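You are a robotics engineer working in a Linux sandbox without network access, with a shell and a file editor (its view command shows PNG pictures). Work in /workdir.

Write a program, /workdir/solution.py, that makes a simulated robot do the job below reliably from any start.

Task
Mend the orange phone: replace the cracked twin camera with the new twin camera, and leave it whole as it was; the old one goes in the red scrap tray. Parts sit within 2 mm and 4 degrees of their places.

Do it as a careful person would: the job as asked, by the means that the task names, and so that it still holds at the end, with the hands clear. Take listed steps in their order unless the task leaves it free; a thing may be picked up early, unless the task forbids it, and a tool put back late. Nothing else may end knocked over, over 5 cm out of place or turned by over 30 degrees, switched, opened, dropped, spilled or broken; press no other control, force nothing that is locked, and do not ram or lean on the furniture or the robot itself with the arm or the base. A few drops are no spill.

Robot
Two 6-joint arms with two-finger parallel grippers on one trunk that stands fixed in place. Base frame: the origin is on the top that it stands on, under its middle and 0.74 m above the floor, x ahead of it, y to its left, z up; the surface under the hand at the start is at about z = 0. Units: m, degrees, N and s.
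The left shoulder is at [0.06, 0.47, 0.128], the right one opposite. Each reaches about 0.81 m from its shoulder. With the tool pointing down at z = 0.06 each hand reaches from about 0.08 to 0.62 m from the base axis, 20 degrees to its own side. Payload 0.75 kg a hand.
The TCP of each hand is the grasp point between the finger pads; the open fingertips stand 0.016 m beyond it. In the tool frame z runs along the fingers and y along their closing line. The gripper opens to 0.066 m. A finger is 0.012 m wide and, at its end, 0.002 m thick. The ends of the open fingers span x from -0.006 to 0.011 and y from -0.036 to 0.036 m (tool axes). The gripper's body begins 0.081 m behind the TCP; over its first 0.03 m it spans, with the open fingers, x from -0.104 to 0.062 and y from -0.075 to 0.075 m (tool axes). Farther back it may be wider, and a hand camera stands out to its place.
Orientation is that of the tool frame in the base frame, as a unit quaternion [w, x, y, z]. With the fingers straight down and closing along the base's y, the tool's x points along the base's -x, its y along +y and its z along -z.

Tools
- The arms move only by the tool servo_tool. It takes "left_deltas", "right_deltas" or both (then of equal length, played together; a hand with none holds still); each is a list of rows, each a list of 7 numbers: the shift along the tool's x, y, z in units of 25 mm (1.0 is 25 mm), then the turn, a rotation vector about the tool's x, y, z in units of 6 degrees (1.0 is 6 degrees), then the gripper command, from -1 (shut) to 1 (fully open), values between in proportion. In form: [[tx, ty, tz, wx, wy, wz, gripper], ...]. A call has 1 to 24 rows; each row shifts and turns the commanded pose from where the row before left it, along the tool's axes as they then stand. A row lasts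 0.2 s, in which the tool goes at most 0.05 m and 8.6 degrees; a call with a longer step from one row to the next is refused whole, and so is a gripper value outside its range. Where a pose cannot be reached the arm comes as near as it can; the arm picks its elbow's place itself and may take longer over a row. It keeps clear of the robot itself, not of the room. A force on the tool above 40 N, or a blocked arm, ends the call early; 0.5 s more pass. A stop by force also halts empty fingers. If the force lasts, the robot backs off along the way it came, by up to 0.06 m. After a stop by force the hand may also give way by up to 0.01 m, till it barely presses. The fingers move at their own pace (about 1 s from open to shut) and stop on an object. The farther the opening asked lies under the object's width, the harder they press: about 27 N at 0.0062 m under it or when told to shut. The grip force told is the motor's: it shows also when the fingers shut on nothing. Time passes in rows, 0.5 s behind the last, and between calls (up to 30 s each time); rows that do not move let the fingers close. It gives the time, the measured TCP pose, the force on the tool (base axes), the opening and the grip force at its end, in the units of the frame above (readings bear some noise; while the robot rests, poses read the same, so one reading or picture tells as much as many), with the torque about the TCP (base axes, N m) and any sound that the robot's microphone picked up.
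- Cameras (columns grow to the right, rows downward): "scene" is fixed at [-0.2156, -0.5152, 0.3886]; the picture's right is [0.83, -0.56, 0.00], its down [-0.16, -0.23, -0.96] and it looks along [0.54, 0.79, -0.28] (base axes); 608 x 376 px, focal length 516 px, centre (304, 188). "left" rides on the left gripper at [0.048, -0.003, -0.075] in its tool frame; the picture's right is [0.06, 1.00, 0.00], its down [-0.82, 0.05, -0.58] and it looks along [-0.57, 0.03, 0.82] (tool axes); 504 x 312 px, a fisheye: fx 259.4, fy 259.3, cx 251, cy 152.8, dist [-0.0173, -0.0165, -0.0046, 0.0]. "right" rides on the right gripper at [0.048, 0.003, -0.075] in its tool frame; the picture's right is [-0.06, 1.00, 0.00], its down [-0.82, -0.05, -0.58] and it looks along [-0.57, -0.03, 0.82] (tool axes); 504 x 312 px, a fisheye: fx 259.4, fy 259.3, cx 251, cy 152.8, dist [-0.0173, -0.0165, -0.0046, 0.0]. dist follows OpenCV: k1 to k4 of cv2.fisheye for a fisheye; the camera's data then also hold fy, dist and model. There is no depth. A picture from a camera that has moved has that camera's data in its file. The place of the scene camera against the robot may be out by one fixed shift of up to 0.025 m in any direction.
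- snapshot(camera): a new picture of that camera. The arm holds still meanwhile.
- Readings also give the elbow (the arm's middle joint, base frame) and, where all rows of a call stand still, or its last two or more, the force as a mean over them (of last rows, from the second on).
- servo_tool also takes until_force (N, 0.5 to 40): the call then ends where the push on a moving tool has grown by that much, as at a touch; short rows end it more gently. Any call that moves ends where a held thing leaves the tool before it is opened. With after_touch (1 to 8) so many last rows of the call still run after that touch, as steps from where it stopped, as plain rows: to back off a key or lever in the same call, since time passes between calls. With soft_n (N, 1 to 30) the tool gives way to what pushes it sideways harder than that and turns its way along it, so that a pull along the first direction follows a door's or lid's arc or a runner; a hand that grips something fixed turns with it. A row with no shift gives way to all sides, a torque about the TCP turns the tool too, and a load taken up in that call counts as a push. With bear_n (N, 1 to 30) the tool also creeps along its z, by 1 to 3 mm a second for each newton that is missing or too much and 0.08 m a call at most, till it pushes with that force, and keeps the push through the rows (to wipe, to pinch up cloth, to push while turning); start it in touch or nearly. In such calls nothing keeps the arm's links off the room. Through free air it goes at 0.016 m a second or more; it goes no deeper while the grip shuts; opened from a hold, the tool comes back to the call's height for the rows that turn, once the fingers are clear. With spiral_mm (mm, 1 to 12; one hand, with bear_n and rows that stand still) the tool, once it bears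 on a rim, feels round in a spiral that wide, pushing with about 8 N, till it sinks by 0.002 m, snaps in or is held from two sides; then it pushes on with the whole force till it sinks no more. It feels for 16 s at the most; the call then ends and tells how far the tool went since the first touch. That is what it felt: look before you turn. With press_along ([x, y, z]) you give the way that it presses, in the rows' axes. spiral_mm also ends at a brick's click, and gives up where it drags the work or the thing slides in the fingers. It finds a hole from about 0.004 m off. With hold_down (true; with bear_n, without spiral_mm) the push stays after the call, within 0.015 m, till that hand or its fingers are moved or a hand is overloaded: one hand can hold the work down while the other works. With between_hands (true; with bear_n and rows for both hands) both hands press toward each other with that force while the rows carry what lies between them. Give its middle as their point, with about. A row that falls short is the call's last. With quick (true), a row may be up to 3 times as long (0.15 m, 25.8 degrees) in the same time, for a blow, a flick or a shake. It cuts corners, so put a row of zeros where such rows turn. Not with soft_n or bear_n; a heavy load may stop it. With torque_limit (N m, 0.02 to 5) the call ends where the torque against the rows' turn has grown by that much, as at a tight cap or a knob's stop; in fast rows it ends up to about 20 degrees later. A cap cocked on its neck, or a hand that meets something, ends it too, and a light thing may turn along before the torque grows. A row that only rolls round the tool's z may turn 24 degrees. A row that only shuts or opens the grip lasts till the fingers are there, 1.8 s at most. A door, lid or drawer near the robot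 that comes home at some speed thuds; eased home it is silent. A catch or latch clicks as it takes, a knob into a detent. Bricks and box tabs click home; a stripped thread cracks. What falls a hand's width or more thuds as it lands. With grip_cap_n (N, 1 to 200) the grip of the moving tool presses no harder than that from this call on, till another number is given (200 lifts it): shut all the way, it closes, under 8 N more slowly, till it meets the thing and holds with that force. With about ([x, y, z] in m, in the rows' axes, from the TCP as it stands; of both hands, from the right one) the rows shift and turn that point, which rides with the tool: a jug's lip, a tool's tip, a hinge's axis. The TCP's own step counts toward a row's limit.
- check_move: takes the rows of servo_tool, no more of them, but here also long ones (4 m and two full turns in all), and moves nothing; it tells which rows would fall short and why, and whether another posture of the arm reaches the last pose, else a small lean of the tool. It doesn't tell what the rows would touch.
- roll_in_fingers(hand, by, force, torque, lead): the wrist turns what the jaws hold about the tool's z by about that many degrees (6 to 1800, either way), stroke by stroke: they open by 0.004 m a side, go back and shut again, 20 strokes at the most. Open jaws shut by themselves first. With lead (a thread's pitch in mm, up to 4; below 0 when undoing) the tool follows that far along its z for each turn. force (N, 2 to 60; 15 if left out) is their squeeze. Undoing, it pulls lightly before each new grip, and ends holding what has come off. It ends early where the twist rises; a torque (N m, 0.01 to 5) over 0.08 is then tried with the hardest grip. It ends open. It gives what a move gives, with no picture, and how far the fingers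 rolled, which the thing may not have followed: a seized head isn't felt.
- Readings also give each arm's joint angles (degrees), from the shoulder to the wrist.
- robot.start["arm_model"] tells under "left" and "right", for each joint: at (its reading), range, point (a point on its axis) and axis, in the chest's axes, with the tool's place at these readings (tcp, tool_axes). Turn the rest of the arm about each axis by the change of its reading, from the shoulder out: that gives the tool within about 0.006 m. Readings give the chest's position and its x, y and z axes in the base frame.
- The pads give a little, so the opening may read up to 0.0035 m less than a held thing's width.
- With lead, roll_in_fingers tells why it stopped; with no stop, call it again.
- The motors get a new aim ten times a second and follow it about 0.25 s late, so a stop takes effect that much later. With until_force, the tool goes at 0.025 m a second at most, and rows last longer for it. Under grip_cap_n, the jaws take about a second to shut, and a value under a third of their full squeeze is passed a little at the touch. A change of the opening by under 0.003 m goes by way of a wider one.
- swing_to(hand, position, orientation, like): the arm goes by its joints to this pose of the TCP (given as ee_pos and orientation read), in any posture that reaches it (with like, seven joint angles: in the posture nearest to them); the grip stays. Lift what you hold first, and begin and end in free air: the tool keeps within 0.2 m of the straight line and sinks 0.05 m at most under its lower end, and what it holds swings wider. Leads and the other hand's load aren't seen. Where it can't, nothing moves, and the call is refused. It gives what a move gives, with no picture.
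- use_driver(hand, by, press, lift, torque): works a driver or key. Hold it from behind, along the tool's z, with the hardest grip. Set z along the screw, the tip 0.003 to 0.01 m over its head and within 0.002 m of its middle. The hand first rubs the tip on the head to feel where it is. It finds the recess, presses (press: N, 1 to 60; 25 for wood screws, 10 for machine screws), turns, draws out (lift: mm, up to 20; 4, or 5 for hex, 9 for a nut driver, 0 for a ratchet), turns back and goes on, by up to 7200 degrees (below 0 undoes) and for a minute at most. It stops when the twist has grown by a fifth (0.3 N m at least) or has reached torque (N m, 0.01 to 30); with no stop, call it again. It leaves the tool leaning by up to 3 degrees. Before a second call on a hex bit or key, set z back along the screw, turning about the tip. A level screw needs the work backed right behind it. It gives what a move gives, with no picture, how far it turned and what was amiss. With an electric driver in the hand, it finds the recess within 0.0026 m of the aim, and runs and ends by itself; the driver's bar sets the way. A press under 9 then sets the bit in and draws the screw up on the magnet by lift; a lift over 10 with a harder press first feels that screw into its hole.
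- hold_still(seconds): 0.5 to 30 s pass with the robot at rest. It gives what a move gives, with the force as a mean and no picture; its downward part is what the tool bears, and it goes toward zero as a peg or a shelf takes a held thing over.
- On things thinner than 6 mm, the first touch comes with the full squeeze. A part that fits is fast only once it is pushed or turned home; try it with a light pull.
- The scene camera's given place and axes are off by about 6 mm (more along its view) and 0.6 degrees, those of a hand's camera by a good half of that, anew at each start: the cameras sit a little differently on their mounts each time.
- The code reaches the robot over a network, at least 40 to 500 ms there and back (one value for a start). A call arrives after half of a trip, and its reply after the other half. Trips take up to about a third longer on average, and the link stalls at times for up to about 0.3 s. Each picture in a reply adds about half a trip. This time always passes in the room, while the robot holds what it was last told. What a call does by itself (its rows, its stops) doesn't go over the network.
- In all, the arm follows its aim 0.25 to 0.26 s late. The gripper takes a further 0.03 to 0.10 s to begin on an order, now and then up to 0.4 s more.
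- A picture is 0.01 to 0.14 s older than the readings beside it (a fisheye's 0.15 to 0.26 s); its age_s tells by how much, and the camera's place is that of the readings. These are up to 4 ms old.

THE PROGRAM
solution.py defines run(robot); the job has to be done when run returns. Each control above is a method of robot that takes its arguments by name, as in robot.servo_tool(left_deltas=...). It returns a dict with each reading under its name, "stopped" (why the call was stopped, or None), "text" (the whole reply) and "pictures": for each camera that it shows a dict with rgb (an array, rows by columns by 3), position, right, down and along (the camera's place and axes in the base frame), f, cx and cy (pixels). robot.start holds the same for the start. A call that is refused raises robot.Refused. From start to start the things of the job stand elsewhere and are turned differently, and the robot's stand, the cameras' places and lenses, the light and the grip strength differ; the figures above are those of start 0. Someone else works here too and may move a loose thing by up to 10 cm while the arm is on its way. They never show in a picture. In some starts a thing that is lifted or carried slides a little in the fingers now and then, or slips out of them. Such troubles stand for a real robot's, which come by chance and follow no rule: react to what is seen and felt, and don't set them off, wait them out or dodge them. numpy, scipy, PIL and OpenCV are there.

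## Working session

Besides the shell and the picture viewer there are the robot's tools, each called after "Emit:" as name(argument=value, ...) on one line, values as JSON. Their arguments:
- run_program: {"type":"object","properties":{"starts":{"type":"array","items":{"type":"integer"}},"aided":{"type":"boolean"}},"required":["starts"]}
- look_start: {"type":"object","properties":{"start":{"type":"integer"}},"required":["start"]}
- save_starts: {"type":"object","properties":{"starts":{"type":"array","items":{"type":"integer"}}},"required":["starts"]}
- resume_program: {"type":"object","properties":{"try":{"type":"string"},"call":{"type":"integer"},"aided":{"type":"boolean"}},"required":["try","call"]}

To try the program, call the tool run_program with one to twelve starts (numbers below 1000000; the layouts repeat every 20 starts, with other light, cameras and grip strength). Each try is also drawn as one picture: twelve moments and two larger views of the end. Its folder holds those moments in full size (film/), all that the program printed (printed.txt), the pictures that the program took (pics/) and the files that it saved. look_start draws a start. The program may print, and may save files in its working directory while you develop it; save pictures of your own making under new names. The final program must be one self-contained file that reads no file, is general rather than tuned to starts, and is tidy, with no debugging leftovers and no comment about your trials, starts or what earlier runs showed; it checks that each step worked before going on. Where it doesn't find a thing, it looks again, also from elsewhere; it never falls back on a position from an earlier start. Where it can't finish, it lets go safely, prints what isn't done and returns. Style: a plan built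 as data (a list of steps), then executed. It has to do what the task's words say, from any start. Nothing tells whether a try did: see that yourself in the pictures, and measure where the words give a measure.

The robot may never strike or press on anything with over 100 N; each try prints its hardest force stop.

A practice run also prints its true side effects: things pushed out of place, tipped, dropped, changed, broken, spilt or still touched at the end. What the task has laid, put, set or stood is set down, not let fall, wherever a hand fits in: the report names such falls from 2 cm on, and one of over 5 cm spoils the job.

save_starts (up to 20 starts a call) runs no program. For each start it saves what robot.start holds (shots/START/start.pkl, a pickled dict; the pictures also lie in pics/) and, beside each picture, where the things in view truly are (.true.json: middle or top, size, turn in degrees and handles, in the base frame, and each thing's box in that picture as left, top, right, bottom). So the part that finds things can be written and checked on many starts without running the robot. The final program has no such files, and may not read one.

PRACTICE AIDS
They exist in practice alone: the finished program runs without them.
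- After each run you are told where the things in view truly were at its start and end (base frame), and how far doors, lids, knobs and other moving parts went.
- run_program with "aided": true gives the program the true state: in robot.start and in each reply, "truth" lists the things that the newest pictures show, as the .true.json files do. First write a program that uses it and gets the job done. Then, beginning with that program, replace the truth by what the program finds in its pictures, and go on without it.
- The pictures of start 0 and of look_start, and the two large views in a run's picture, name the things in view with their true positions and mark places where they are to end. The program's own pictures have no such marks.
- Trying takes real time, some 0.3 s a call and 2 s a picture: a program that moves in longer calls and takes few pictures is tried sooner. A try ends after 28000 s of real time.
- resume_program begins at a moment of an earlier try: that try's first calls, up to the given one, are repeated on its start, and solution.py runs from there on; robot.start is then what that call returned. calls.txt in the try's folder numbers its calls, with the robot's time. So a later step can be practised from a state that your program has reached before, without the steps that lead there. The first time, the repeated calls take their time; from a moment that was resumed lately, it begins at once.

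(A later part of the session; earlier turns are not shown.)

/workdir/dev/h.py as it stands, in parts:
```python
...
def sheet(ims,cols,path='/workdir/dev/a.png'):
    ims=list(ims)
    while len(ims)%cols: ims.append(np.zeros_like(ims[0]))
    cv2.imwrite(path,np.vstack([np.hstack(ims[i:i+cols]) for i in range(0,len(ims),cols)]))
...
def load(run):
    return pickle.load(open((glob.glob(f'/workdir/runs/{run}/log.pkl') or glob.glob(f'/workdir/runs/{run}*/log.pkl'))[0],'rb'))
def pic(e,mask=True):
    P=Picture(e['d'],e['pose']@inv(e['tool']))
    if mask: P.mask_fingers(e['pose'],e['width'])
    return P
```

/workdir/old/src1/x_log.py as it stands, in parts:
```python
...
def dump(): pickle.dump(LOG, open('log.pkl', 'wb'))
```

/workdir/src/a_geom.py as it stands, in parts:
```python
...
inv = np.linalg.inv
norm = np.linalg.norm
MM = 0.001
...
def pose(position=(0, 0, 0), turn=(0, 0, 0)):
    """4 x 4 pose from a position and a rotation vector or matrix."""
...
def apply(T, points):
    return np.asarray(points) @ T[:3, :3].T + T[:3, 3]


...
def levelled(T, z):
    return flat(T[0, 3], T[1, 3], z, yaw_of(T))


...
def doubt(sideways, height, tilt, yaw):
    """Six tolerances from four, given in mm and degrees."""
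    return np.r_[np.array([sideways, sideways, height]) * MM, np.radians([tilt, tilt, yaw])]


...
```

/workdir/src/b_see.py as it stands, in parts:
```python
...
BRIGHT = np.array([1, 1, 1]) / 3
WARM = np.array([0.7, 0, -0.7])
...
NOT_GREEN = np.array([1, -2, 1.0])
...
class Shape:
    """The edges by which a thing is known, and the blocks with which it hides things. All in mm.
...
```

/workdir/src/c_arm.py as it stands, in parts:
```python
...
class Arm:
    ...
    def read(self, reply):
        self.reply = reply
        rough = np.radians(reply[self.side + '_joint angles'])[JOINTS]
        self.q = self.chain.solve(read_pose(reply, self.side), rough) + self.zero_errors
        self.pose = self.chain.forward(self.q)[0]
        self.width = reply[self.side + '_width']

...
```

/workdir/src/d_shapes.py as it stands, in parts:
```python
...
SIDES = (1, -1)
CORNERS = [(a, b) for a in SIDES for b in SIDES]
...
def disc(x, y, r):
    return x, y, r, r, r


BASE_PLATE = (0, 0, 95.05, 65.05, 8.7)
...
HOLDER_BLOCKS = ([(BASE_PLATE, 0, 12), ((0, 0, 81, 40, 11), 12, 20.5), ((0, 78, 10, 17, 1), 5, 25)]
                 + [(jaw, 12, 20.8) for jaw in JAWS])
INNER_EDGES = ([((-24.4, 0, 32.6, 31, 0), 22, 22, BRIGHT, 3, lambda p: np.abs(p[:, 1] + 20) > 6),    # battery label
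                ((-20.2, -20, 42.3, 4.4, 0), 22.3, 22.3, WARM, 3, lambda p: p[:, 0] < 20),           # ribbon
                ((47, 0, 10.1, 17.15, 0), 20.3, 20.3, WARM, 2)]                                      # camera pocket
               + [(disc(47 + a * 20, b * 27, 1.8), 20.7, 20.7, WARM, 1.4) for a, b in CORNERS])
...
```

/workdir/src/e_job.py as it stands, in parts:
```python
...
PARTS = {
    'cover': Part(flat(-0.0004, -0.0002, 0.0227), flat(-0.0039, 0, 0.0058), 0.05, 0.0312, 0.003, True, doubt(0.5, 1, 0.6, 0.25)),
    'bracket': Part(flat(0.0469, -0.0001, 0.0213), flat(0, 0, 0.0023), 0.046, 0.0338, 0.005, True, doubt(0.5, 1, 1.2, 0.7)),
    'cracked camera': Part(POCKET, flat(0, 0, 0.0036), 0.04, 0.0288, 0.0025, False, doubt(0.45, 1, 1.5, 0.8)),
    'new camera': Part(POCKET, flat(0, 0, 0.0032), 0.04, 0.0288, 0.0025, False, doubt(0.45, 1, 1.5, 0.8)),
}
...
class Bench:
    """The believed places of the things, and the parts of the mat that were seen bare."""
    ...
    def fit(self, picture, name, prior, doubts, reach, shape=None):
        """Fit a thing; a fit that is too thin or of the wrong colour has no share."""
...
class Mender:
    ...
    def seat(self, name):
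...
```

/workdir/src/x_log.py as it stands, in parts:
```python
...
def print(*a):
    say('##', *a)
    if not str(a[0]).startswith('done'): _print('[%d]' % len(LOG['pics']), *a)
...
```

```bash
cd /workdir; sed -n 281,545p src/e_job.py
```

```text
        if not phones:
            raise Trouble('cannot find the phone')
        self.calibrate(phones, views)
        for name in ('tray', 'rest'):
            self.places[name] = self.discover(name, [picture for picture, _ in views])
        self.places.update({name: self.bench.home(name) for name in PARTS})

    def calibrate(self, phones, views):
        phone = facing(max(phones, key=lambda seen: seen[0].count)[0].place, 0, np.pi)
        for offset in ((-0.03, -0.05, 0.12), (0.01, 0.04, 0.07)):
            self.travel(lookout(*(phone[:3, 3] * [1, 1, 0] + offset)))
            views.append((self.look(), self.arm.q))
            fit = self.bench.search(views[-1][0], 'phone', phone[:3, 3], 0.13)
            phones += [(fit, *views[-1])] if fit else []
        sightings = [(q, inv(picture.camera) @ facing(fit.place, yaw_of(phone), np.pi),
                      np.linalg.cholesky(fit.spread + np.diag(doubt(1.2, 1, 0.3, 0.3) ** 2))) for fit, picture, q in phones]

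        def misses(x):
            errors, into = np.r_[0, x[3:]], inv(flat(x[0], x[1], 0, x[2]))
            return np.concatenate([x[3:] / np.radians([0.6, 0.8, 3, 1.5, 4])] + [
                np.linalg.solve(root, twist(into @ self.arm.chain.forward(q + errors)[0] @ self.mount @ seen))
                for q, seen, root in sightings])

        x = least_squares(misses, np.r_[phone[:2, 3], yaw_of(phone), np.zeros(5)], loss='soft_l1', f_scale=2).x
        correction = np.r_[0, x[3:]]
        self.arm.zero_errors += correction
        self.arm.read(self.arm.reply)
        for picture, q in views:
            picture.camera = self.arm.chain.forward(q + correction)[0] @ self.mount
            self.bench.note_mat(picture)
        ways = [flat(x[0], x[1], 0, x[2] + turn) for turn in (0, np.pi)]
        self.places['phone'] = max(ways, key=lambda way: sum(
            picture.fit(COVER, way @ PARTS['cover'].seat, doubt(3, 2, 1, 1), 6).count for picture, _ in views))

    def discover(self, name, pictures):
        """Find a thing in these pictures, or else in new ones."""
        for view in [None] + LOOKOUTS[::-1]:
            if view is not None:
                self.travel(view)
                pictures = [self.look()]
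            fits = [self.bench.search(picture, name, picture.camera[:3, 3], 0.3) for picture in pictures]
            if any(fits):
                best = max(filter(None, fits), key=lambda fit: fit.count * fit.share ** 2)
                return facing(best.place, yaw_of(self.places['phone']), np.pi)
        raise Trouble('cannot find the ' + name)

    # ---- moving

    def clear(self, tool):
        """The same pose, or one above it from which the hand and its part can travel."""
        if self.held:
            lowest = apply(tool @ self.hold, SHAPES[self.held].border * [1, 1, 0])[:, 2].min()
            return raised(tool, max(0, CARRY_HEIGHT - lowest))
        return raised(tool, max(0, TRAVEL_HEIGHT - apply(tool, TIP)[2]))

    def travel(self, target):
        """Go up, across and down."""
        if norm(self.arm.pose[:2, 3] - target[:2, 3]) > 0.012:
            if self.clear(self.arm.pose)[2, 3] > self.arm.pose[2, 3] + 0.003:
                self.arm.move(self.clear(self.arm.pose), pace=0.008)
            self.arm.move(self.clear(target), pace=0.018 if self.held else 0.028)
            if self.clear(target)[2, 3] < target[2, 3] + 0.001:
                return
        self.arm.move(target, pace=0.008)

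    def grasp(self, name, place):
        """The tool's pose for gripping a part that lies at this place."""
        backwards = abs(yaw_of(self.places['phone'])) > np.pi / 2
        return hand_at(place @ PARTS[name].grip @ flat(0, 0, 0, np.pi * backwards))

    def pick(self, name):
        part, arm = PARTS[name], self.arm
        above = SHAPES[name].top - part.grip[2, 3] + 0.005
        arm.opening = part.opening
        self.approach(name, lambda place: self.clear(raised(self.grasp(name, place), above + 0.012)))
        near = raised(self.grasp(name, self.places[name]), above)
        arm.move(near, pace=0.006)
        arm.settle(near, doubt(1.2, 1.5, 2, 1.5))
        arm.move(self.grasp(name, self.measure(name)), pace=0.004)
        slack = doubt(0.6, 0.35 if SHAPES[name] is CAMERA else 0.6, 1.5, 1)
        for _ in range(3):
            arm.settle(self.grasp(name, self.places[name]), slack)
            if np.abs(gap(arm.pose, self.grasp(name, self.measure(name))) / slack).max() < 1.5:
                break
        arm.grip(0)
        if not self.grips(name):
            self.places[name] = raised(self.places[name], 0.01)
            raise Trouble('the fingers read %.1f mm on the %s' % (arm.width / MM, name))
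        self.held, self.hold = name, inv(arm.pose) @ self.places[name]
        if SHAPES[name] is CAMERA:
            level = inv(self.grasp(name, np.eye(4)))
            x, _, z, _, pitch, _ = twist(inv(level) @ self.hold)
            self.hold = level @ pose((x, 0, z), (0, pitch, 0))
        arm.dip(-part.entry - 0.003)
        self.look()

    def let_go(self):
        """Open the fingers and draw them off the part."""
        name = self.held
        self.places[name], self.held = self.arm.pose @ self.hold, None
        self.arm.grip(PARTS[name].opening)
        self.arm.move(raised(self.arm.pose, SHAPES[name].top + 0.008), pace=0.005)

    def set_down(self, place):
        """Lower the part to this place till it touches, and leave it there."""
        tool = raised(place @ inv(self.hold), 0.005)
        self.travel(tool)
        if self.arm.pose[2, 3] > tool[2, 3] + 0.005:
            raise Trouble('something is in the way of the ' + self.held)
        depth = self.arm.pose[2, 3] - tool[2, 3] + 0.008
        for _ in range(4):
            before = self.arm.pose[2, 3]
            self.arm.dip(depth)
            if before - self.arm.pose[2, 3] < depth - 0.002:
                break
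            depth = 0.004
        self.let_go()

    def choose_spot(self, name):
        """A spot for the part that a new picture shows to be bare."""
        spot = self.bench.free_spot(name, self.arm.shoulder)
        for _ in range(4):
            self.travel(self.overlook(spot[:3, 3] - [0.015, 0, 0]))
            self.bench.note_mat(self.look())
            before, spot = spot, self.bench.free_spot(name, self.arm.shoulder)
            if norm(spot[:2, 3] - before[:2, 3]) < 0.04:
                break
        return spot

    def tray_spot(self, tray):
        """Where a camera goes in the tray. In a far tray it goes toward the arm, and the hand leans out."""
        way = np.r_[self.arm.shoulder - tray[:2, 3], 0]
        inward, shift = way / norm(way), np.clip(norm(way) - 0.54, 0, 0.018)
        lean = np.clip((norm(way) - shift - 0.575) / 0.18, 0, 0.6)
        x, y, _ = tray[:3, 3] + shift * inward
        spot = flat(x, y, TRAY.top + CAMERA.radius * lean, yaw_of(facing(tray, yaw_of(self.places['phone']), np.pi)))
        return nudged(spot, np.r_[0, 0, 0, np.cross([0, 0, lean], inward)])

    # ---- the steps

    def lay_aside(self, name):
        if not self.bench.lies_free(name):
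            spot = self.choose_spot(name)
            self.pick(name)
            self.set_down(spot)
        self.locate(name)
        if not self.bench.lies_free(name):
            raise Trouble('the %s lies on something else' % name)

    def scrap(self, name):
        if not self.bench.in_tray(name):
            self.pick(name)
            self.approach('tray', lambda tray: self.clear(self.tray_spot(tray) @ inv(self.hold)))
            self.set_down(self.tray_spot(self.places['tray']))
        self.locate(name)
        if not self.bench.in_tray(name):
            raise Trouble('the %s is not in the tray' % name)

    def seat(self, name):
        part = PARTS[name]
        self.pick(name)
        self.bench.homes[name] = 'phone', part.seat
        self.approach('phone', lambda phone: self.clear(raised(phone @ part.seat @ inv(self.hold), part.entry + 0.008)))
        for _ in range(3):
            self.line_up(name)
            if self.press_home(name):
                break
            self.arm.dip(-0.006)
        else:
            raise Trouble('the %s does not go in' % name)
        self.let_go()
        if 'pop' in self.arm.sounds.split('snap')[-1]:
            self.measure(name)
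            raise Trouble('the %s has sprung out again' % name)
        sideways, up = apart(SHAPES[name], self.measure(name), self.bench.home(name))
        if sideways > 0.0016 or up > 0.0012:
            raise Trouble('the %s lies %.1f mm beside and %.1f mm above its seat' % (name, sideways / MM, up / MM))

    def line_up(self, name):
        """Hold the part just over its seat, measuring again till the aim stays the same."""
        part, arm = PARTS[name], self.arm
        arm.move(raised(self.bench.home(name), part.entry + 0.004) @ inv(self.hold), pace=0.005)
        self.measure('phone')
        for _ in range(3):
            hold, target = self.hold, raised(self.bench.home(name), part.entry + 0.002)
            settled = arm.settle(target, part.slack, hold, self.bench.home(name)[2, 3] + 0.0015)
            self.measure('phone')
            change = gap(target, raised(self.bench.home(name), part.entry + 0.002)) - gap(arm.pose @ hold, self.places[name])
            if settled and np.abs(change / part.slack).max() < 0.8:
                break

    def press_home(self, name):
        """Push the part into its seat. Tells whether it went all the way and, if it has catches, snapped in."""
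        self.arm.sounds = ''
        depth = self.places[name][2, 3] - self.bench.home(name)[2, 3] + 0.003
        for push in (depth, 0.005, 0.008):
            self.arm.dip(push)
            self.measure('phone')
            sideways, _ = apart(SHAPES[name], self.bench.home(name), self.places[name])
            height = self.places[name][2, 3] - self.bench.home(name)[2, 3]
            if 'snap' in self.arm.sounds if PARTS[name].snaps else height < 0.0012:
                return True
            if sideways > 0.002:
                return False
        return not PARTS[name].snaps and sideways < 0.0012 and height < 0.002

    def withdraw(self):
        self.arm.opening = FULL_OPENING
        self.travel(LOOKOUTS[1])

    def recover(self, on_the_spot):
        """After a trouble, leave the hand empty and clear. A held part goes on the bare mat, or down where it is."""
        name = self.held
        if name:
            place = self.places[name] = self.arm.pose @ self.hold
            if self.grips(name):
                below = levelled(place, self.bench.ground(name, place[:3, 3]))
                self.set_down(below if on_the_spot else self.bench.free_spot(name, self.arm.shoulder))
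            self.held = None
        self.arm.grip(max(self.arm.opening, min(self.arm.width + 0.01, FULL_OPENING)))
        self.arm.move(self.clear(self.arm.pose), pace=0.006)


PLAN = [
    ('move the right hand out of the way', Mender.make_room, ()),
    ('check the hand camera', Mender.check_camera, ()),
    ('find the things', Mender.survey, ()),
    ('take the cover off', Mender.lay_aside, ('cover',)),
    ('take the bracket off', Mender.lay_aside, ('bracket',)),
    ('put the cracked camera in the scrap tray', Mender.scrap, ('cracked camera',)),
    ('put the new camera in', Mender.seat, ('new camera',)),
    ('put the bracket back', Mender.seat, ('bracket',)),
    ('put the cover back', Mender.seat, ('cover',)),
    ('clear the hand away', Mender.withdraw, ()),
]
ATTEMPTS = 6


def run(robot):
    mender = Mender(robot)

    def works(title, action, *arguments):
        try:
            action(mender, *arguments)
        except (Trouble, robot.Refused) as trouble:
            print('%s: %s' % (title, trouble))
            return False
        return True

    def done(title, action, arguments):
        for _ in range(ATTEMPTS):
            if works(title, action, *arguments):
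                return True
            if not any(works('free the hand', Mender.recover, on_the_spot) for on_the_spot in (False, True, True)):
                break
        return False

    for number, step in enumerate(PLAN):
        if not done(*step):
            print('NOT DONE:', '; '.join(title for title, _, _ in PLAN[number:]))
            return
        print('done:', step[0])
```

```bash
cd /workdir; cat src/x_log.py src/x_test.py dev/v.py dev/h.py dev/sum.py dev/sub.py
```

```text
import pickle, sys, traceback
np.set_printoptions(precision=2, suppress=True, linewidth=200)
LOG = {'pics': [], 'calls': [], 'fits': []}
TRACE = []
def tw(T): t = twist(T); return np.r_[t[:3] * 1000, np.degrees(t[3:])]
def six(t): return np.r_[t[:3] * 1000, np.degrees(t[3:])]
def say(*a): TRACE.append(' '.join(map(str, a)))
_print = print
def print(*a):
    say('##', *a)
    if not str(a[0]).startswith('done'): _print('[%d]' % len(LOG['pics']), *a)
def stack():
    f, out = sys._getframe(2), []
    while f and f.f_code.co_name not in ('run', '_run', 'works'):
        if f.f_code.co_name not in ('<lambda>', '<listcomp>', 'look'): out.append(f.f_code.co_name)
        f = f.f_back
    return '.'.join(out[::-1])
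_play = Arm.play
def play(self, commands):
    before = self.q
    try:
        _play(self, commands)
    finally:
        if self.side == 'left':
            extra = {k: v for k, v in self.reply.items() if k not in ('text', 'pictures', 'truth') and not k.startswith(('left', 'right', 'chest', 'time', 'head')) and v}
            text = self.reply['text']; text = text.split('time_s')[0] + ' '.join(l for l in text.split(']]')[-1].strip().split('\n') if not l.startswith('head'))
            if extra or text: say('  !!', stack(), extra, text[:300])
            LOG['calls'].append(dict(by=stack(), before=before, commands=np.array(commands), q=self.q, pose=self.pose, middle=self.middle.copy(), half=self.half.copy(), kick=self.kick.copy(),
                                     t=self.reply['time_s'], F=self.reply['left_wrist_force'], width=self.width, text=text, pic=len(LOG['pics'])))
Arm.play = play
_settle = Arm.settle
def settle(self, *a, **k):
    n = len(LOG['calls']); ok = _settle(self, *a, **k); say('  settle', ok, len(LOG['calls']) - n); return ok
Arm.settle = settle
_fit = Bench.fit
def fit(self, picture, name, prior, doubts, reach, shape=None):
    f = _fit(self, picture, name, prior, doubts, reach, shape)
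    if sys._getframe(1).f_code.co_name != 'search':
        rel = ''
        if name in PARTS and norm(f.place[:2, 3] - self.home(name)[:2, 3]) < .02: rel = 'home %s' % tw(inv(self.home(name)) @ f.place)
        say('    fit', name, '%.2f/%d' % (f.share, f.count), tw(inv(prior) @ f.place), rel)
        LOG['fits'].append(dict(pic=len(LOG['pics']) - 1, name=name, prior=prior, place=f.place, share=f.share, sunk=shape is SUNK_CAMERA, places=dict(self.places)))
    return f
Bench.fit = fit
_search = Bench.search
def search(self, picture, name, centre, radius):
    f = _search(self, picture, name, centre, radius)
    say('    search', name, f and ('%.2f/%d' % (f.share, f.count), tw(f.place)))
    if f: LOG['fits'].append(dict(pic=getattr(picture, 'index', -1), name=name, prior=f.place, place=f.place, share=f.share, sunk=False, places=dict(self.places)))
    return f
Bench.search = search
_cm = camera_mount
def camera_mount(*a):
    r = _cm(*a); say('    mount share %.2f' % r[1]); LOG['mount'] = r[0]; return r
class Spy:
    def __init__(self, robot): self.robot = robot; self.last = {}; self.mender = None
    def __getattr__(self, k): return getattr(self.robot, k)
    def snapshot(self, **k):
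        r = self.robot.snapshot(**k); m = self.mender; tag = stack()
        truth = r.get('truth', [])
        say(len(LOG['pics']), tag, 't=%.0f' % m.arm.reply['time_s'], 'tips', apply(m.arm.pose, TIP) * 1000, 'w %.1f' % (m.arm.width * 1000), 'Fz', m.arm.reply['left_wrist_force'][2])
        for t in truth:
            now = (np.round(np.array(t.get('centre', t.get('top'))) * 1000).astype(int).tolist(), t['yaw'], t.get('tilt'))
            if t['name'] in self.last and self.last[t['name']] != now: say('    truth', t['name'], *now)
            self.last[t['name']] = now
        LOG['pics'].append(dict(d=r['pictures']['left'], tag=tag, tool=None if m.mount is None else inv(m.mount), width=m.arm.width, truth=truth, pose=m.arm.pose, q=m.arm.q, held=m.held, hold=m.hold, places=dict(m.places), keys=list(r), reading={k: v for k, v in r.items() if k.startswith('left')}))
        return r
_init = Mender.__init__
def init(self, robot):
    _init(self, robot); robot.mender = self
Mender.__init__ = init
_look = Mender.look
def look(self):
    p = _look(self); p.index = len(LOG['pics']) - 1; return p
Mender.look = look
_run = run
def run(robot):
    LOG['start'] = robot.start; spy = Spy(robot)
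    try: _run(spy)
    except Exception: _print(traceback.format_exc())
    finally:
        m = spy.mender
        say('zero errors', np.degrees(m.arm.zero_errors)); LOG['bare'] = m.bench.bare; LOG['zero'] = m.arm.zero_errors
        _print('pics', len(LOG['pics']), 'calls', len(LOG['calls']), 'time', m.arm.reply['time_s'])
        pickle.dump(LOG, open('log.pkl', 'wb')); open('trace.txt', 'w').write('\n'.join(TRACE) + '\n')


# test hooks: own drops and false beliefs
RNG = None; TODO = {}
_init2 = Mender.__init__
def init2(self, robot):
    global RNG
    _init2(self, robot); RNG = np.random.default_rng(int(robot.start['pictures']['left']['rgb'].sum()))
    steps = ['lay_aside cover', 'lay_aside bracket', 'scrap cracked camera', 'seat new camera', 'seat bracket', 'seat cover']
    for k in RNG.choice(6, DROPS, replace=False): TODO[steps[k]] = RNG.uniform(0.05, 1)
    for k in FALSE: TODO[k] = 1
    self.arm.mender = self; _print('test', TODO)
Mender.__init__ = init2
DROPS, FALSE = 2, ()
_play2 = Arm.play
def play2(self, commands):
    m = getattr(self, 'mender', None)
    if m and m.held and len(commands) > 7 and stack().endswith('travel.move') and norm(self.chain.forward(commands[-1])[0][:2, 3] - self.pose[:2, 3]) > 0.04:
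        key = stack().split('.')[0] + ' ' + m.held
        if key in TODO:
            k = int(TODO.pop(key) * (len(commands) - 3)) + 1
            aims = [self.chain.forward(q - self.zero_errors)[0] for q in commands[:k + 2]]
            rows = [(twist(inv(a) @ b) / ROW_UNITS).tolist() + [-1 if i < k else 2 * (self.width + 0.012) / FULL_OPENING - 1] for i, (a, b) in enumerate(zip([self.aim] + aims, aims))]
            self.robot.servo_tool(left_deltas=rows); self.aim = aims[-1]
            self.read(self.robot.servo_tool(left_deltas=[[0] * 6 + [-1]] * 3))
            raise Trouble('TEST drop of the %s at %s %s' % (m.held, self.pose[:3, 3] * 1000, self.reply.get('heard')))
    _play2(self, commands)
Arm.play = play2
_approach = Mender.approach
def approach(self, name, view):
    key = 'rest' if name == 'new camera' else name
    if key in TODO and (key in ('rest', 'tray') or not self.bench.at_home(key)):
        del TODO[key]
        for _ in range(100):
            a = RNG.uniform(0, 2 * np.pi); d = 0.095 * np.array([np.cos(a), np.sin(a), 0]); p = self.places[key][:3, 3] + d
            if 0.26 < norm(p[:2] - self.arm.shoulder) < 0.64 - 0.07 * (key != 'tray') and p[0] < self.places['phone'][0, 3] + 0.06: break
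        _print('TEST false belief', key, d * 1000)
        self.bench.put(key, nudged(self.places[key], np.r_[d, 0, 0, RNG.uniform(-.2, .2)]), self.held)
    _approach(self, name, view)
Mender.approach = approach
# python3 dev/v.py cols scale [x0,y0,x1,y1] RUN:idx ...   pictures with the logged fits
from h import *
cols,sc=int(sys.argv[1]),float(sys.argv[2]); crop=None; ims=[]; C={}
for a in sys.argv[3:]:
    if ':' not in a: crop=list(map(int,a.split(','))); continue
    run,idx=a.split(':'); run=run.replace('/','_start'); L=C.setdefault(run,None) or load(run); C[run]=L
    for i in map(int,idx.split(',')):
        P=pic(L['pics'][i]); items=[]
        for f in {f['name']:f for f in L['fits'] if f['pic']==i}.values():
            items.append((SUNK_CAMERA if f['sunk'] else SHAPES[f['name']],f['place'],[(SHAPES[p],inv(f['places']['phone'])@f['places'][p]) for p in PARTS if p in f['places'] and f['name']=='phone']))
        ims.append(draw(P,items,sc,crop,text='%s:%d'%(run.split('start')[-1],i)))
sheet(ims,cols)
import pickle,glob,sys,os,json,time
for _f in ('a_geom','b_see','c_arm','d_shapes','e_job'):
    if os.path.exists(f'/workdir/src/{_f}.py'): exec(open(f'/workdir/src/{_f}.py').read())
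np.set_printoptions(precision=2, suppress=True, linewidth=200)
def campose(d): return pose(d['position'],squared(np.array([d['right'],d['down'],d['along']]).T))
def tw(T): t=twist(T); return np.r_[t[:3]*1000,np.degrees(t[3:])]
def six(t): return np.r_[t[:3] * 1000, np.degrees(t[3:])]
def draw(P,items,sc=2,crop=None,gamma=0.8,text=''):
    im=np.uint8(255*np.clip(P.rgb[...,::-1]/230,0,1)**gamma)
    im[P.clear==0]=im[P.clear==0]//2+[40,0,0]
    im=cv2.resize(im,None,fx=sc,fy=sc,interpolation=cv2.INTER_CUBIC)
    for shape,place,*o in items:
        ol=shape.outline(place,P.camera[:3,3],*o)
        if not len(ol[0]): continue
        p,f,a,s=P.edges(place,ol,2); at=P.project(place,p); good=(np.abs(((at-f)*a).sum(1))<.8)&(s>3.5)
        for u,k in zip(at,good): cv2.circle(im,tuple(np.round(((u+.5)*sc-.5)*8).astype(int)),8,(0,255,0) if k else (0,0,255),-1,cv2.LINE_AA,3)
    if crop is not None: im=im[int(crop[1]*sc):int(crop[3]*sc),int(crop[0]*sc):int(crop[2]*sc)].copy()
    cv2.putText(im,text,(5,15),0,0.5,(0,255,255),1)
    return im
def sheet(ims,cols,path='/workdir/dev/a.png'):
    ims=list(ims)
    while len(ims)%cols: ims.append(np.zeros_like(ims[0]))
    cv2.imwrite(path,np.vstack([np.hstack(ims[i:i+cols]) for i in range(0,len(ims),cols)]))
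def ortho(P,place,c,half,z,res,grid=0.005,gamma=0.6):
    xs=np.arange(half[0],-half[0],-res)+c[0]; ys=np.arange(half[1],-half[1],-res)+c[1]
    X,Y=np.meshgrid(xs,ys,indexing='ij'); Q=np.stack([X,Y,np.full_like(X,z)],-1)
    im=P.sample(P.project(place,Q)); im=np.uint8(255*np.clip(im[...,::-1]/230,0,1)**gamma).copy()
    if grid:
        for gx in np.arange(-int(half[0]/grid),int(half[0]/grid)+1)*grid:
            for gy in np.arange(-int(half[1]/grid),int(half[1]/grid)+1)*grid:
                cv2.circle(im,(int(round((half[1]-gy)/res)),int(round((half[0]-gx)/res))),1 if abs(gx)+abs(gy)>1e-9 else 3,(0,255,255),-1)
    return im
def load(run):
    return pickle.load(open((glob.glob(f'/workdir/runs/{run}/log.pkl') or glob.glob(f'/workdir/runs/{run}*/log.pkl'))[0],'rb'))
def pic(e,mask=True):
    P=Picture(e['d'],e['pose']@inv(e['tool']))
    if mask: P.mask_fingers(e['pose'],e['width'])
    return P
# summary of runs: python3 dev/sum.py 013
import sys,glob,re,pickle,numpy as np
for d in sorted(glob.glob(f'/workdir/runs/{sys.argv[1]}_start*'),key=lambda d:int(d.split('start')[-1])):
    try: T=open(d+'/trace.txt').read().split('\n')
    except FileNotFoundError: print(d,'no trace'); continue
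    st=' '.join(l.split()[2]+('' if l.split()[1]=='True' else '!') for l in T if l.startswith('  settle'))
    snd=''.join(('p' if 'heard: pop' in l else 's' if 'heard: snap' in l else '?') for l in T if l.startswith('  !!'))
    sh={}
    for l in T:
        m=re.match(r'    fit (\D+) (\d\.\d\d)/',l)
        if m: sh[m[1]]=min(sh.get(m[1],1),float(m[2]))
    print(d.split('start')[-1],snd,'|',st,'|',' '.join('%s %.2f'%(k[:3],v) for k,v in sh.items()))
    for l in T:
        if l.startswith('  !!') and 'heard: pop' not in l and 'heard: snap' not in l: print('    ',l[:260])
def _p(f): return f if '/' in f else '/workdir/src/%s.py' % f
def sub(f,*pairs):
    f=_p(f); s=open(f).read()
    for a,b in pairs:
        assert s.count(a)==1,(f,a,s.count(a))
        s=s.replace(a,b)
    open(f,'w').write(s)
def between(f,a,b,new):
    f=_p(f); s=open(f).read(); i=s.index(a); j=s.index(b,i) if b else len(s)
    open(f,'w').write(s[:i]+new+s[j:])
```

```bash
cd /workdir; awk '/^58 /,/^70 /' runs/018_start41/trace.txt | cut -c1-220; python3 dev/v.py 2 1.6 018/41:61,62,63,64
```

```text
58 seat.approach.approach t=237 tips [334.77  93.05  42.69] w 31.2 Fz -1.9
    truth orange phone cover [350, 100, 46] -90.0 0
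    fit cover 0.99/121 [-0.24 -0.08  0.43  0.11  0.23  0.1 ] home [ 0.02 -0.21 14.44  0.17  0.32  0.35]
    fit phone 1.00/73 [-0.11 -0.56  0.45 -0.21  0.01  0.05] 
59 seat.line_up.measure t=238 tips [334.85  92.45  36.66] w 31.2 Fz 5.7
    truth orange phone cover [350, 99, 40] -90.0 0
    fit cover 1.00/122 [-0.03  0.04 -0.01 -0.07 -0.05 -0.06] home [ 0.18 -0.31  8.37  0.02  0.12  0.16]
    fit phone 1.00/72 [-0.28  0.21  0.3  -0.18  0.19  0.06] 
  settle True 2
60 seat.line_up.measure t=241 tips [335.17  92.31  32.77] w 31.2 Fz -4.5
    truth orange phone cover [351, 99, 36] -90.0 0
    fit cover 0.99/122 [ 0.15  0.03 -0.21  0.08 -0.1  -0.02] home [ 0.85 -0.58  4.41  0.19 -0.17 -0.02]
    fit phone 1.00/70 [ 0.31  0.41  0.45  0.01  0.05 -0.07] 
61 seat.press_home.measure t=243 tips [334.81  92.62  29.42] w 31.2 Fz 5.9
    truth orange phone cover [350, 99, 32] -90.0 1
    fit cover 1.00/123 [ 0.14  0.08 -0.15 -0.03 -0.16 -0.06] home [ 0.36 -0.48  0.75  0.33  0.02  0.01]
    fit phone 0.97/59 [-0.33 -0.19  0.31 -0.37  0.23 -0.06] 
62 seat.press_home.measure t=245 tips [334.81  92.72  29.22] w 31.2 Fz 10.8
    fit cover 1.00/123 [-0.01 -0.01  0.06 -0.01 -0.05  0.02] home [ 0.61 -0.36  0.76  0.7  -0.21  0.09]
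    fit phone 0.97/68 [ 0.   -0.11  0.35 -0.05  0.02  0.03] 
  !! seat.press_home.dip.play2 {'heard': 'snap'} heard: snap
63 seat.press_home.measure t=248 tips [334.58  93.35  28.15] w 31.2 Fz 11.2
    truth orange phone cover [350, 100, 31] -90.0 0
    fit cover 1.00/123 [-0.09 -0.22  0.26 -0.79 -0.05 -0.05] home [ 0.35  0.3  -0.11 -0.3   0.06  0.01]
    fit phone 0.96/86 [-1.82  0.05  0.36 -0.02 -0.08  0.03] 
64 seat.measure t=252 tips [332.71  93.45  50.27] w 50.4 Fz -7.8
    fit phone 0.73/88 [-1.97 -0.09  0.75 -0.02 -0.1   0.03] 
    fit cover 1.00/165 [ 4.29  0.22  0.05 -0.31  0.1   0.01] home [ 4.29  0.22  0.05 -0.31  0.1   0.01]
## put the cover back: the cover lies 4.3 mm beside and 0.4 mm above its seat
65 seat.pick.approach.approach t=255 tips [333.75  92.66  57.9 ] w 50.2 Fz -8.3
    fit phone 0.72/87 [-1.03  0.14  0.36 -0.2   0.1  -0.01] 
    search phone ('0.85/105', array([338.43,  93.08,   0.42,  -0.07,   0.49, 179.15]))
    fit cover 1.00/165 [ 0.44  0.15 -0.03 -0.08  0.07  0.09] home [ 0.44  0.15 -0.03 -0.08  0.07  0.09]
  settle True 0
66 seat.pick.measure t=258 tips [333.78  93.25  46.03] w 50.2 Fz 5.5
    fit phone 0.77/93 [ 0.07 -0.01  0.47 -0.18  0.09  0.07] 
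    fit cover 1.00/164 [ 0.23  0.14  0.02 -0.16 -0.04  0.05] home [ 0.23  0.14  0.02 -0.16 -0.04  0.05]
  settle True 0
67 seat.pick.measure t=260 tips [334.48  92.52  29.54] w 50.2 Fz 5.0
    fit phone 0.86/95 [-1.78 -0.14  0.38  0.39 -0.12  0.1 ] 
    fit cover 1.00/159 [ 2.23  0.54 -0.11 -0.76  0.21  0.02] home [ 2.23  0.54 -0.11 -0.76  0.21  0.02]
  !! seat.pick.grip.play2 {'heard': 'pop'} heard: pop
68 seat.pick t=264 tips [334.83  92.67  34.48] w 31.3 Fz -4.5
    truth orange phone cover [350, 99, 37] -90.0 0
    fit cover 1.00/124 [-0.28 -0.17  0.61  0.52  0.09 -0.04] home [ 2.49  0.12  5.75 -0.48 -0.03 -0.04]
69 seat.approach.approach t=266 tips [332.84  92.93  42.31] w 31.3 Fz -9.1
    truth orange phone cover [348, 100, 45] -90.0 1
    fit cover 0.99/122 [-0.17 -0.11  0.28 -0.09  0.16  0.09] home [ 0.34  0.35 13.85  0.    0.25 -0.  ]
    fit phone 0.99/72 [ 2.26 -0.02  0.98 -0.16 -0.03 -0.02] 
70 seat.line_up.measure t=267 tips [334.64  93.64  36.14] w 31.3 Fz 3.9
```

View /workdir/dev/a.png

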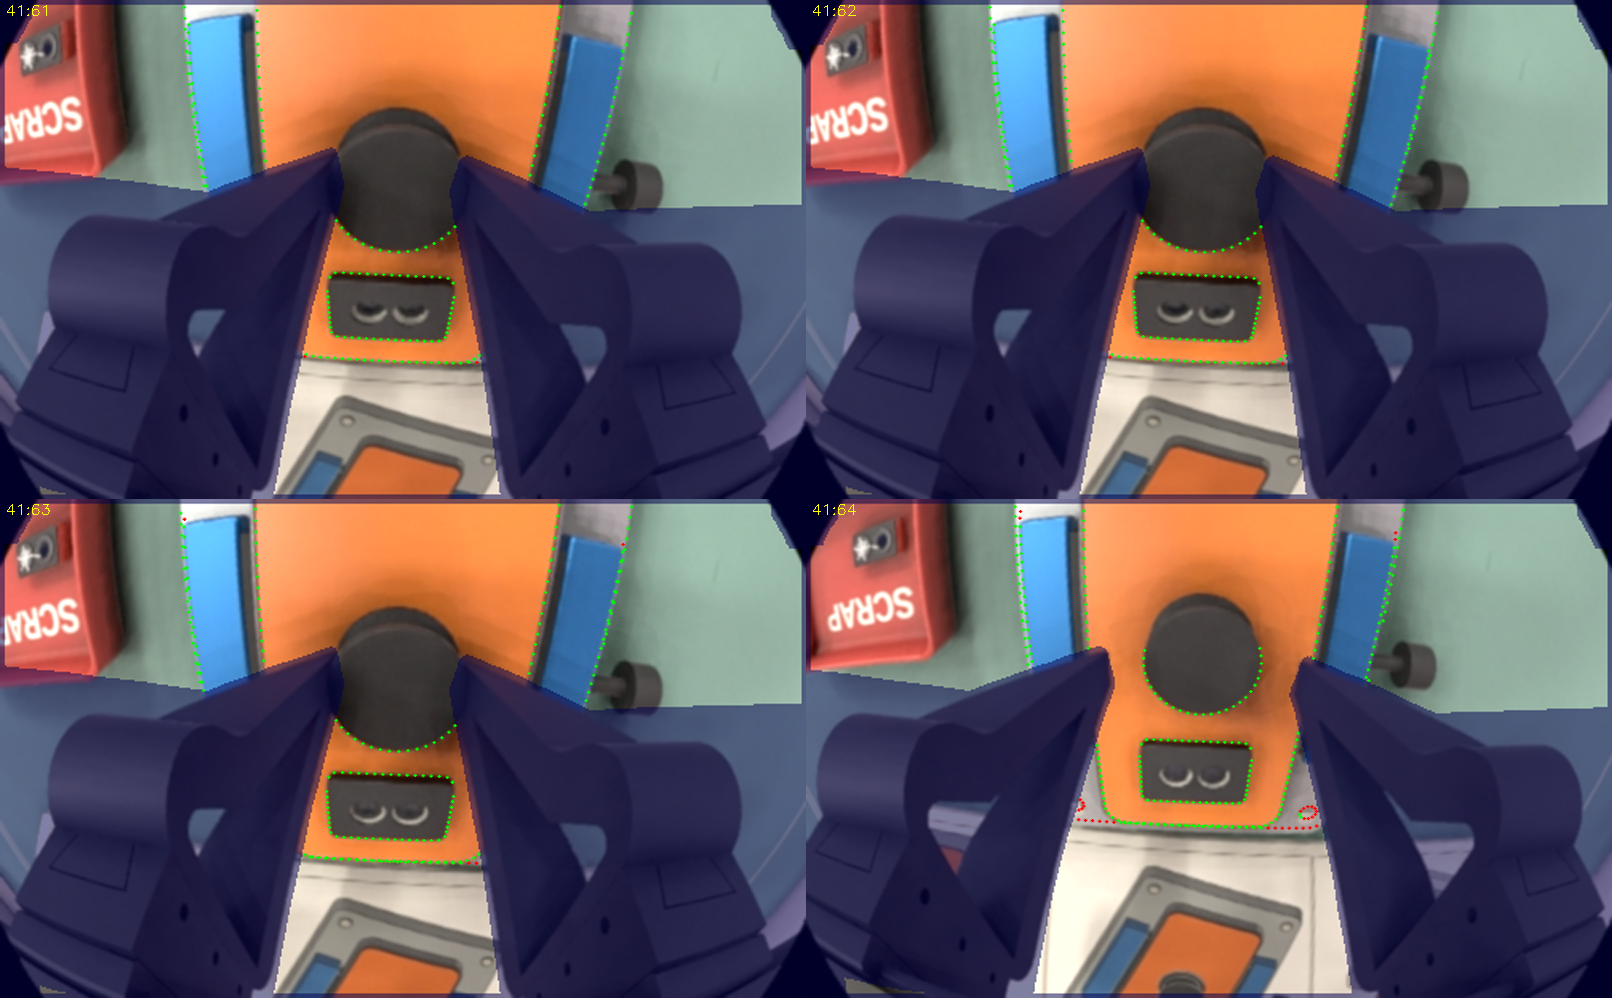

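```bash
cd /workdir; cat > dev/px.py <<'E'
from h import *
import itertools
def collect():
    S=[]
    for d in sorted(glob.glob('/workdir/runs/01[3678]_start*')):
        L=pickle.load(open(d+'/log.pkl','rb'))
        last={}
        for f in L['fits']:
            if f['name']=='phone' and f['pic']>=0 and 'cover' in f['places'] and f['prior'] is not f['place']: last.setdefault(f['pic'],f)
        for i,f in last.items():
            e=L['pics'][i]
            if e['tool'] is None: continue
            cov=[g for g in L['fits'] if g['pic']==i and g['name']=='cover']
            tr={t['name']:t for t in e['truth']}
            seated=None
            c=tr.get('orange phone cover')
            if cov and c and abs(c.get('centre',c.get('top'))[2]-0.031)<0.0006 and norm(cov[-1]['place'][:2,3]-f['place'][:2,3])<0.01: seated=cov[-1]['place']@inv(PARTS['cover'].seat)
            S.append(dict(run=d.split('/')[-1],i=i,e={k:e[k] for k in('d','pose','tool','width','held','tag')},f=f,seated=seated))
    return S
if __name__=='__main__':
    S=collect(); pickle.dump(S,open('/tmp/px.pkl','wb')); print(len(S),sum(s['seated'] is not None for s in S),sum(s['e']['held']=='cover' for s in S))
E
cd dev; python3 px.py; cat > px1.py <<'E'
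from h import *
S=pickle.load(open('/tmp/px.pkl','rb'))
ims=[]
for s in [s for s in S if s['e']['held']=='cover' and 'line_up' in s['e']['tag']][::9][:6]:
    P=pic(s['e'],False); ims.append(cv2.resize(np.uint8(255*np.clip(P.rgb[0:110,90:420,::-1]/230,0,1)**.8),None,fx=2.5,fy=2.5,interpolation=cv2.INTER_CUBIC))
sheet(ims,2)
E
python3 px1.py
```

```text
592 110 113
```

View /workdir/dev/a.png

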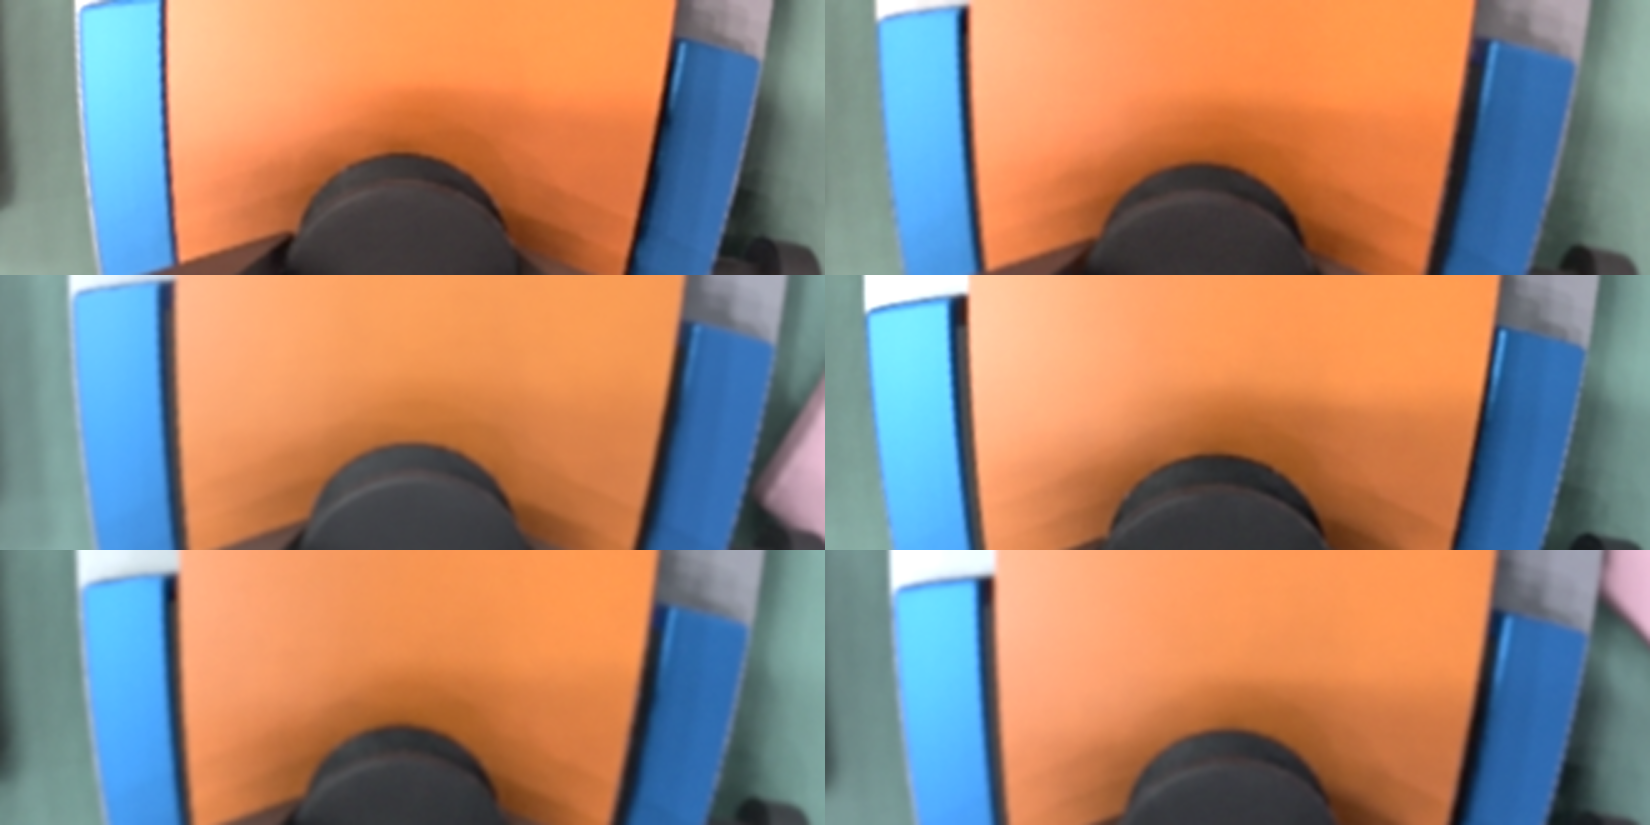

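```bash
cd /workdir/dev; cat > px2.py <<'E'
from h import *
from multiprocessing import Pool
S=pickle.load(open('/tmp/px.pkl','rb'))
S=[s for s in S if s['seated'] is not None or s['e']['held']=='cover']
BLUE=np.array([0,-2,2.])
screws=[(disc(a * 82.9, b * 53.95, 4), 13.7, 13.7, BRIGHT, 2.5) for a, b in CORNERS]
def mk(foot,hx=44.4,far=None,sp=1.2):
    E=[(BASE_PLATE, 12.1, None, NOT_GREEN, 3.5)] if far is None else [(BASE_PLATE, 12.1, None, NOT_GREEN, 3.5,lambda p:np.abs(p[:,1])>56),(BASE_PLATE, 12.1, None, far, 3.5,lambda p:np.abs(p[:,1])<=56)]
    J=[(0, b * 51.2, hx, 8.2, 1) for b in SIDES]
    if foot is None: E+=[(jaw, 20.8, None, -WARM, 3) for jaw in J]
    else: E+=[(jaw, 20.8, None, -WARM, 3,lambda p:np.abs(p[:,0])<43) for jaw in J]+[(jaw, 20.8, foot, -WARM, sp,lambda p:np.abs(p[:,0])>44) for jaw in J]
    return Shape(E+screws+INNER_EDGES,HOLDER_BLOCKS,enough=.6)
V={'old':mk(None),'ends12':mk(12),'ends20':mk(20.8),'far':mk(None,far=BLUE),'both':mk(12,far=BLUE)}
def job(s):
    P=pic(s['e']); B=Bench(); B.places.update(s['f']['places']); out={}
    ref=s['seated'] if s['seated'] is not None else s['f']['place']
    for k,sh in V.items():
        r=[]
        for dx in (-1.5,0,1.5):
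            pr=levelled(ref,ref[2,3])@pose((dx*MM,0,0))
            B.places['phone']=pr
            f=B.fit(P,'phone',levelled(pr,0),doubt(5,3,1,3),10,sh)
            c=apply(inv(ref)@f.place,PARTS['cover'].seat[:3,3])-PARTS['cover'].seat[:3,3]
            r.append(np.r_[c*1000,f.share])
        out[k]=np.array(r)
    return out
if __name__=='__main__':
    R=Pool(2).map(job,S); pickle.dump(R,open('/tmp/px2.pkl','wb'))
    for k in V:
        for nm,sel in (('seated',lambda s:s['seated'] is not None),('held',lambda s:s['seated'] is None)):
            A=np.array([r[k] for r,s in zip(R,S) if sel(s)])
            print(k,nm,len(A),'mean',A.mean((0,1)),'sd',A.std((0,1)),'x95/max',np.percentile(abs(A[...,0]-np.median(A[...,0])),[95,100]),'ptp x',np.percentile(np.ptp(A[...,0],axis=1),[50,95,100]),'minshare %.2f'%A[...,3].min())
E
OMP_NUM_THREADS=1 timeout 570 python3 px2.py
```

```text
old seated 110 mean [-0.32 -0.13 -0.04  0.91] sd [0.64 0.14 0.11 0.1 ] x95/max [1.2  4.62] ptp x [0.15 2.24 4.5 ] minshare 0.47
old held 91 mean [ 0.07 -0.    0.    0.99] sd [0.24 0.06 0.03 0.01] x95/max [0.51 1.79] ptp x [0.27 0.85 2.32] minshare 0.92
ends12 seated 110 mean [-0.29 -0.14 -0.03  0.91] sd [0.21 0.13 0.12 0.09] x95/max [0.47 0.52] ptp x [0.02 0.09 0.31] minshare 0.46
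ends12 held 91 mean [-0.28  0.    0.01  0.99] sd [0.23 0.06 0.03 0.02] x95/max [0.43 0.53] ptp x [0.02 0.05 0.18] minshare 0.90
ends20 seated 110 mean [-0.58 -0.16  0.    0.91] sd [0.11 0.13 0.12 0.09] x95/max [0.2  0.44] ptp x [0.02 0.04 0.24] minshare 0.46
ends20 held 91 mean [-0.58 -0.    0.02  0.98] sd [0.24 0.08 0.04 0.02] x95/max [0.63 0.8 ] ptp x [0.01 0.06 0.19] minshare 0.91
far seated 110 mean [-0.06 -0.08 -0.01  0.88] sd [0.38 0.11 0.11 0.12] x95/max [0.72 1.6 ] ptp x [0.14 0.56 1.65] minshare 0.58
far held 91 mean [ 0.12 -0.01  0.01  0.99] sd [0.32 0.06 0.04 0.04] x95/max [0.61 2.69] ptp x [0.29 1.04 2.76] minshare 0.69
both seated 110 mean [-0.31 -0.1   0.02  0.89] sd [0.21 0.11 0.09 0.1 ] x95/max [0.47 0.54] ptp x [0.02 0.04 0.16] minshare 0.61
both held 91 mean [-0.28  0.    0.01  0.98] sd [0.23 0.06 0.04 0.04] x95/max [0.43 0.55] ptp x [0.02 0.06 0.18] minshare 0.74
```

```bash
cd /workdir/dev; python3 - <<'E'
s=open('px2.py').read()
s=s.replace("V={'old':mk(None),'ends12':mk(12),'ends20':mk(20.8),'far':mk(None,far=BLUE),'both':mk(12,far=BLUE)}","V={'45/20':mk(20.8,45,BLUE),'45/18':mk(18,45,BLUE),'45/12':mk(12,45,BLUE),'45/20ng':mk(20.8,45),'45/20two':mk(20.8,45,(BLUE,-BRIGHT))}")
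s+="""
    for r,s in zip(R,S):
        if min(r[k][:,3].min() for k in V)<.72: print(s['run'],s['i'],s['e']['tag'],[round(r[k][:,3].min(),2) for k in V])
"""
open('px2.py','w').write(s)
E
OMP_NUM_THREADS=1 timeout 570 python3 px2.py
```

```text
45/20 seated 110 mean [ 0.02 -0.1  -0.02  0.88] sd [0.1  0.1  0.1  0.09] x95/max [0.21 0.3 ] ptp x [0.01 0.04 0.31] minshare 0.62
45/20 held 91 mean [ 0.02 -0.    0.02  0.98] sd [0.24 0.07 0.04 0.03] x95/max [0.63 0.8 ] ptp x [0.01 0.06 0.18] minshare 0.75
45/18 seated 110 mean [ 0.11 -0.08 -0.03  0.87] sd [0.12 0.12 0.1  0.09] x95/max [0.25 0.34] ptp x [0.01 0.05 0.28] minshare 0.61
45/18 held 91 mean [ 0.11 -0.    0.02  0.97] sd [0.22 0.06 0.04 0.04] x95/max [0.55 0.74] ptp x [0.01 0.05 0.19] minshare 0.74
45/12 seated 110 mean [ 0.32 -0.07 -0.06  0.88] sd [0.21 0.11 0.11 0.09] x95/max [0.45 0.52] ptp x [0.02 0.05 0.12] minshare 0.61
45/12 held 91 mean [ 0.32 -0.    0.01  0.98] sd [0.23 0.06 0.04 0.04] x95/max [0.42 0.53] ptp x [0.02 0.05 0.16] minshare 0.73
45/20ng seated 110 mean [ 0.02 -0.14 -0.08  0.9 ] sd [0.11 0.13 0.12 0.09] x95/max [0.2  0.44] ptp x [0.01 0.06 0.28] minshare 0.45
45/20ng held 91 mean [ 0.02 -0.    0.01  0.98] sd [0.24 0.07 0.04 0.02] x95/max [0.64 0.8 ] ptp x [0.01 0.05 0.18] minshare 0.91
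45/20two seated 110 mean [ 0.02 -0.17  0.03  0.91] sd [0.11 0.31 0.23 0.08] x95/max [0.2  0.33] ptp x [0.01 0.07 0.26] minshare 0.61
45/20two held 91 mean [ 0.02 -0.01  0.02  0.98] sd [0.24 0.11 0.06 0.03] x95/max [0.63 0.8 ] ptp x [0.01 0.06 0.18] minshare 0.80
013_start13 6 lay_aside.pick.approach [np.float64(0.63), np.float64(0.63), np.float64(0.63), np.float64(0.63), np.float64(0.63)]
013_start15 6 lay_aside.pick.approach [np.float64(0.62), np.float64(0.61), np.float64(0.61), np.float64(0.62), np.float64(0.61)]
013_start16 6 lay_aside.pick.approach [np.float64(0.64), np.float64(0.63), np.float64(0.63), np.float64(0.64), np.float64(0.62)]
013_start17 8 lay_aside.pick.measure [np.float64(0.75), np.float64(0.74), np.float64(0.72), np.float64(0.93), np.float64(0.91)]
013_start19 8 lay_aside.pick.measure [np.float64(0.7), np.float64(0.69), np.float64(0.71), np.float64(0.91), np.float64(0.87)]
013_start19 49 seat.press_home.measure [np.float64(0.68), np.float64(0.67), np.float64(0.68), np.float64(0.96), np.float64(0.96)]
017_start21 9 lay_aside.pick.measure [np.float64(0.73), np.float64(0.73), np.float64(0.71), np.float64(0.83), np.float64(0.82)]
017_start24 7 lay_aside.pick.approach [np.float64(0.74), np.float64(0.72), np.float64(0.72), np.float64(0.74), np.float64(0.74)]
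017_start32 7 lay_aside.pick.approach [np.float64(0.63), np.float64(0.63), np.float64(0.63), np.float64(0.45), np.float64(0.63)]
017_start32 50 seat.measure [np.float64(0.94), np.float64(0.93), np.float64(0.95), np.float64(0.68), np.float64(0.91)]
018_start46 59 seat.press_home.measure [np.float64(0.74), np.float64(0.71), np.float64(0.72), np.float64(0.96), np.float64(0.95)]
```

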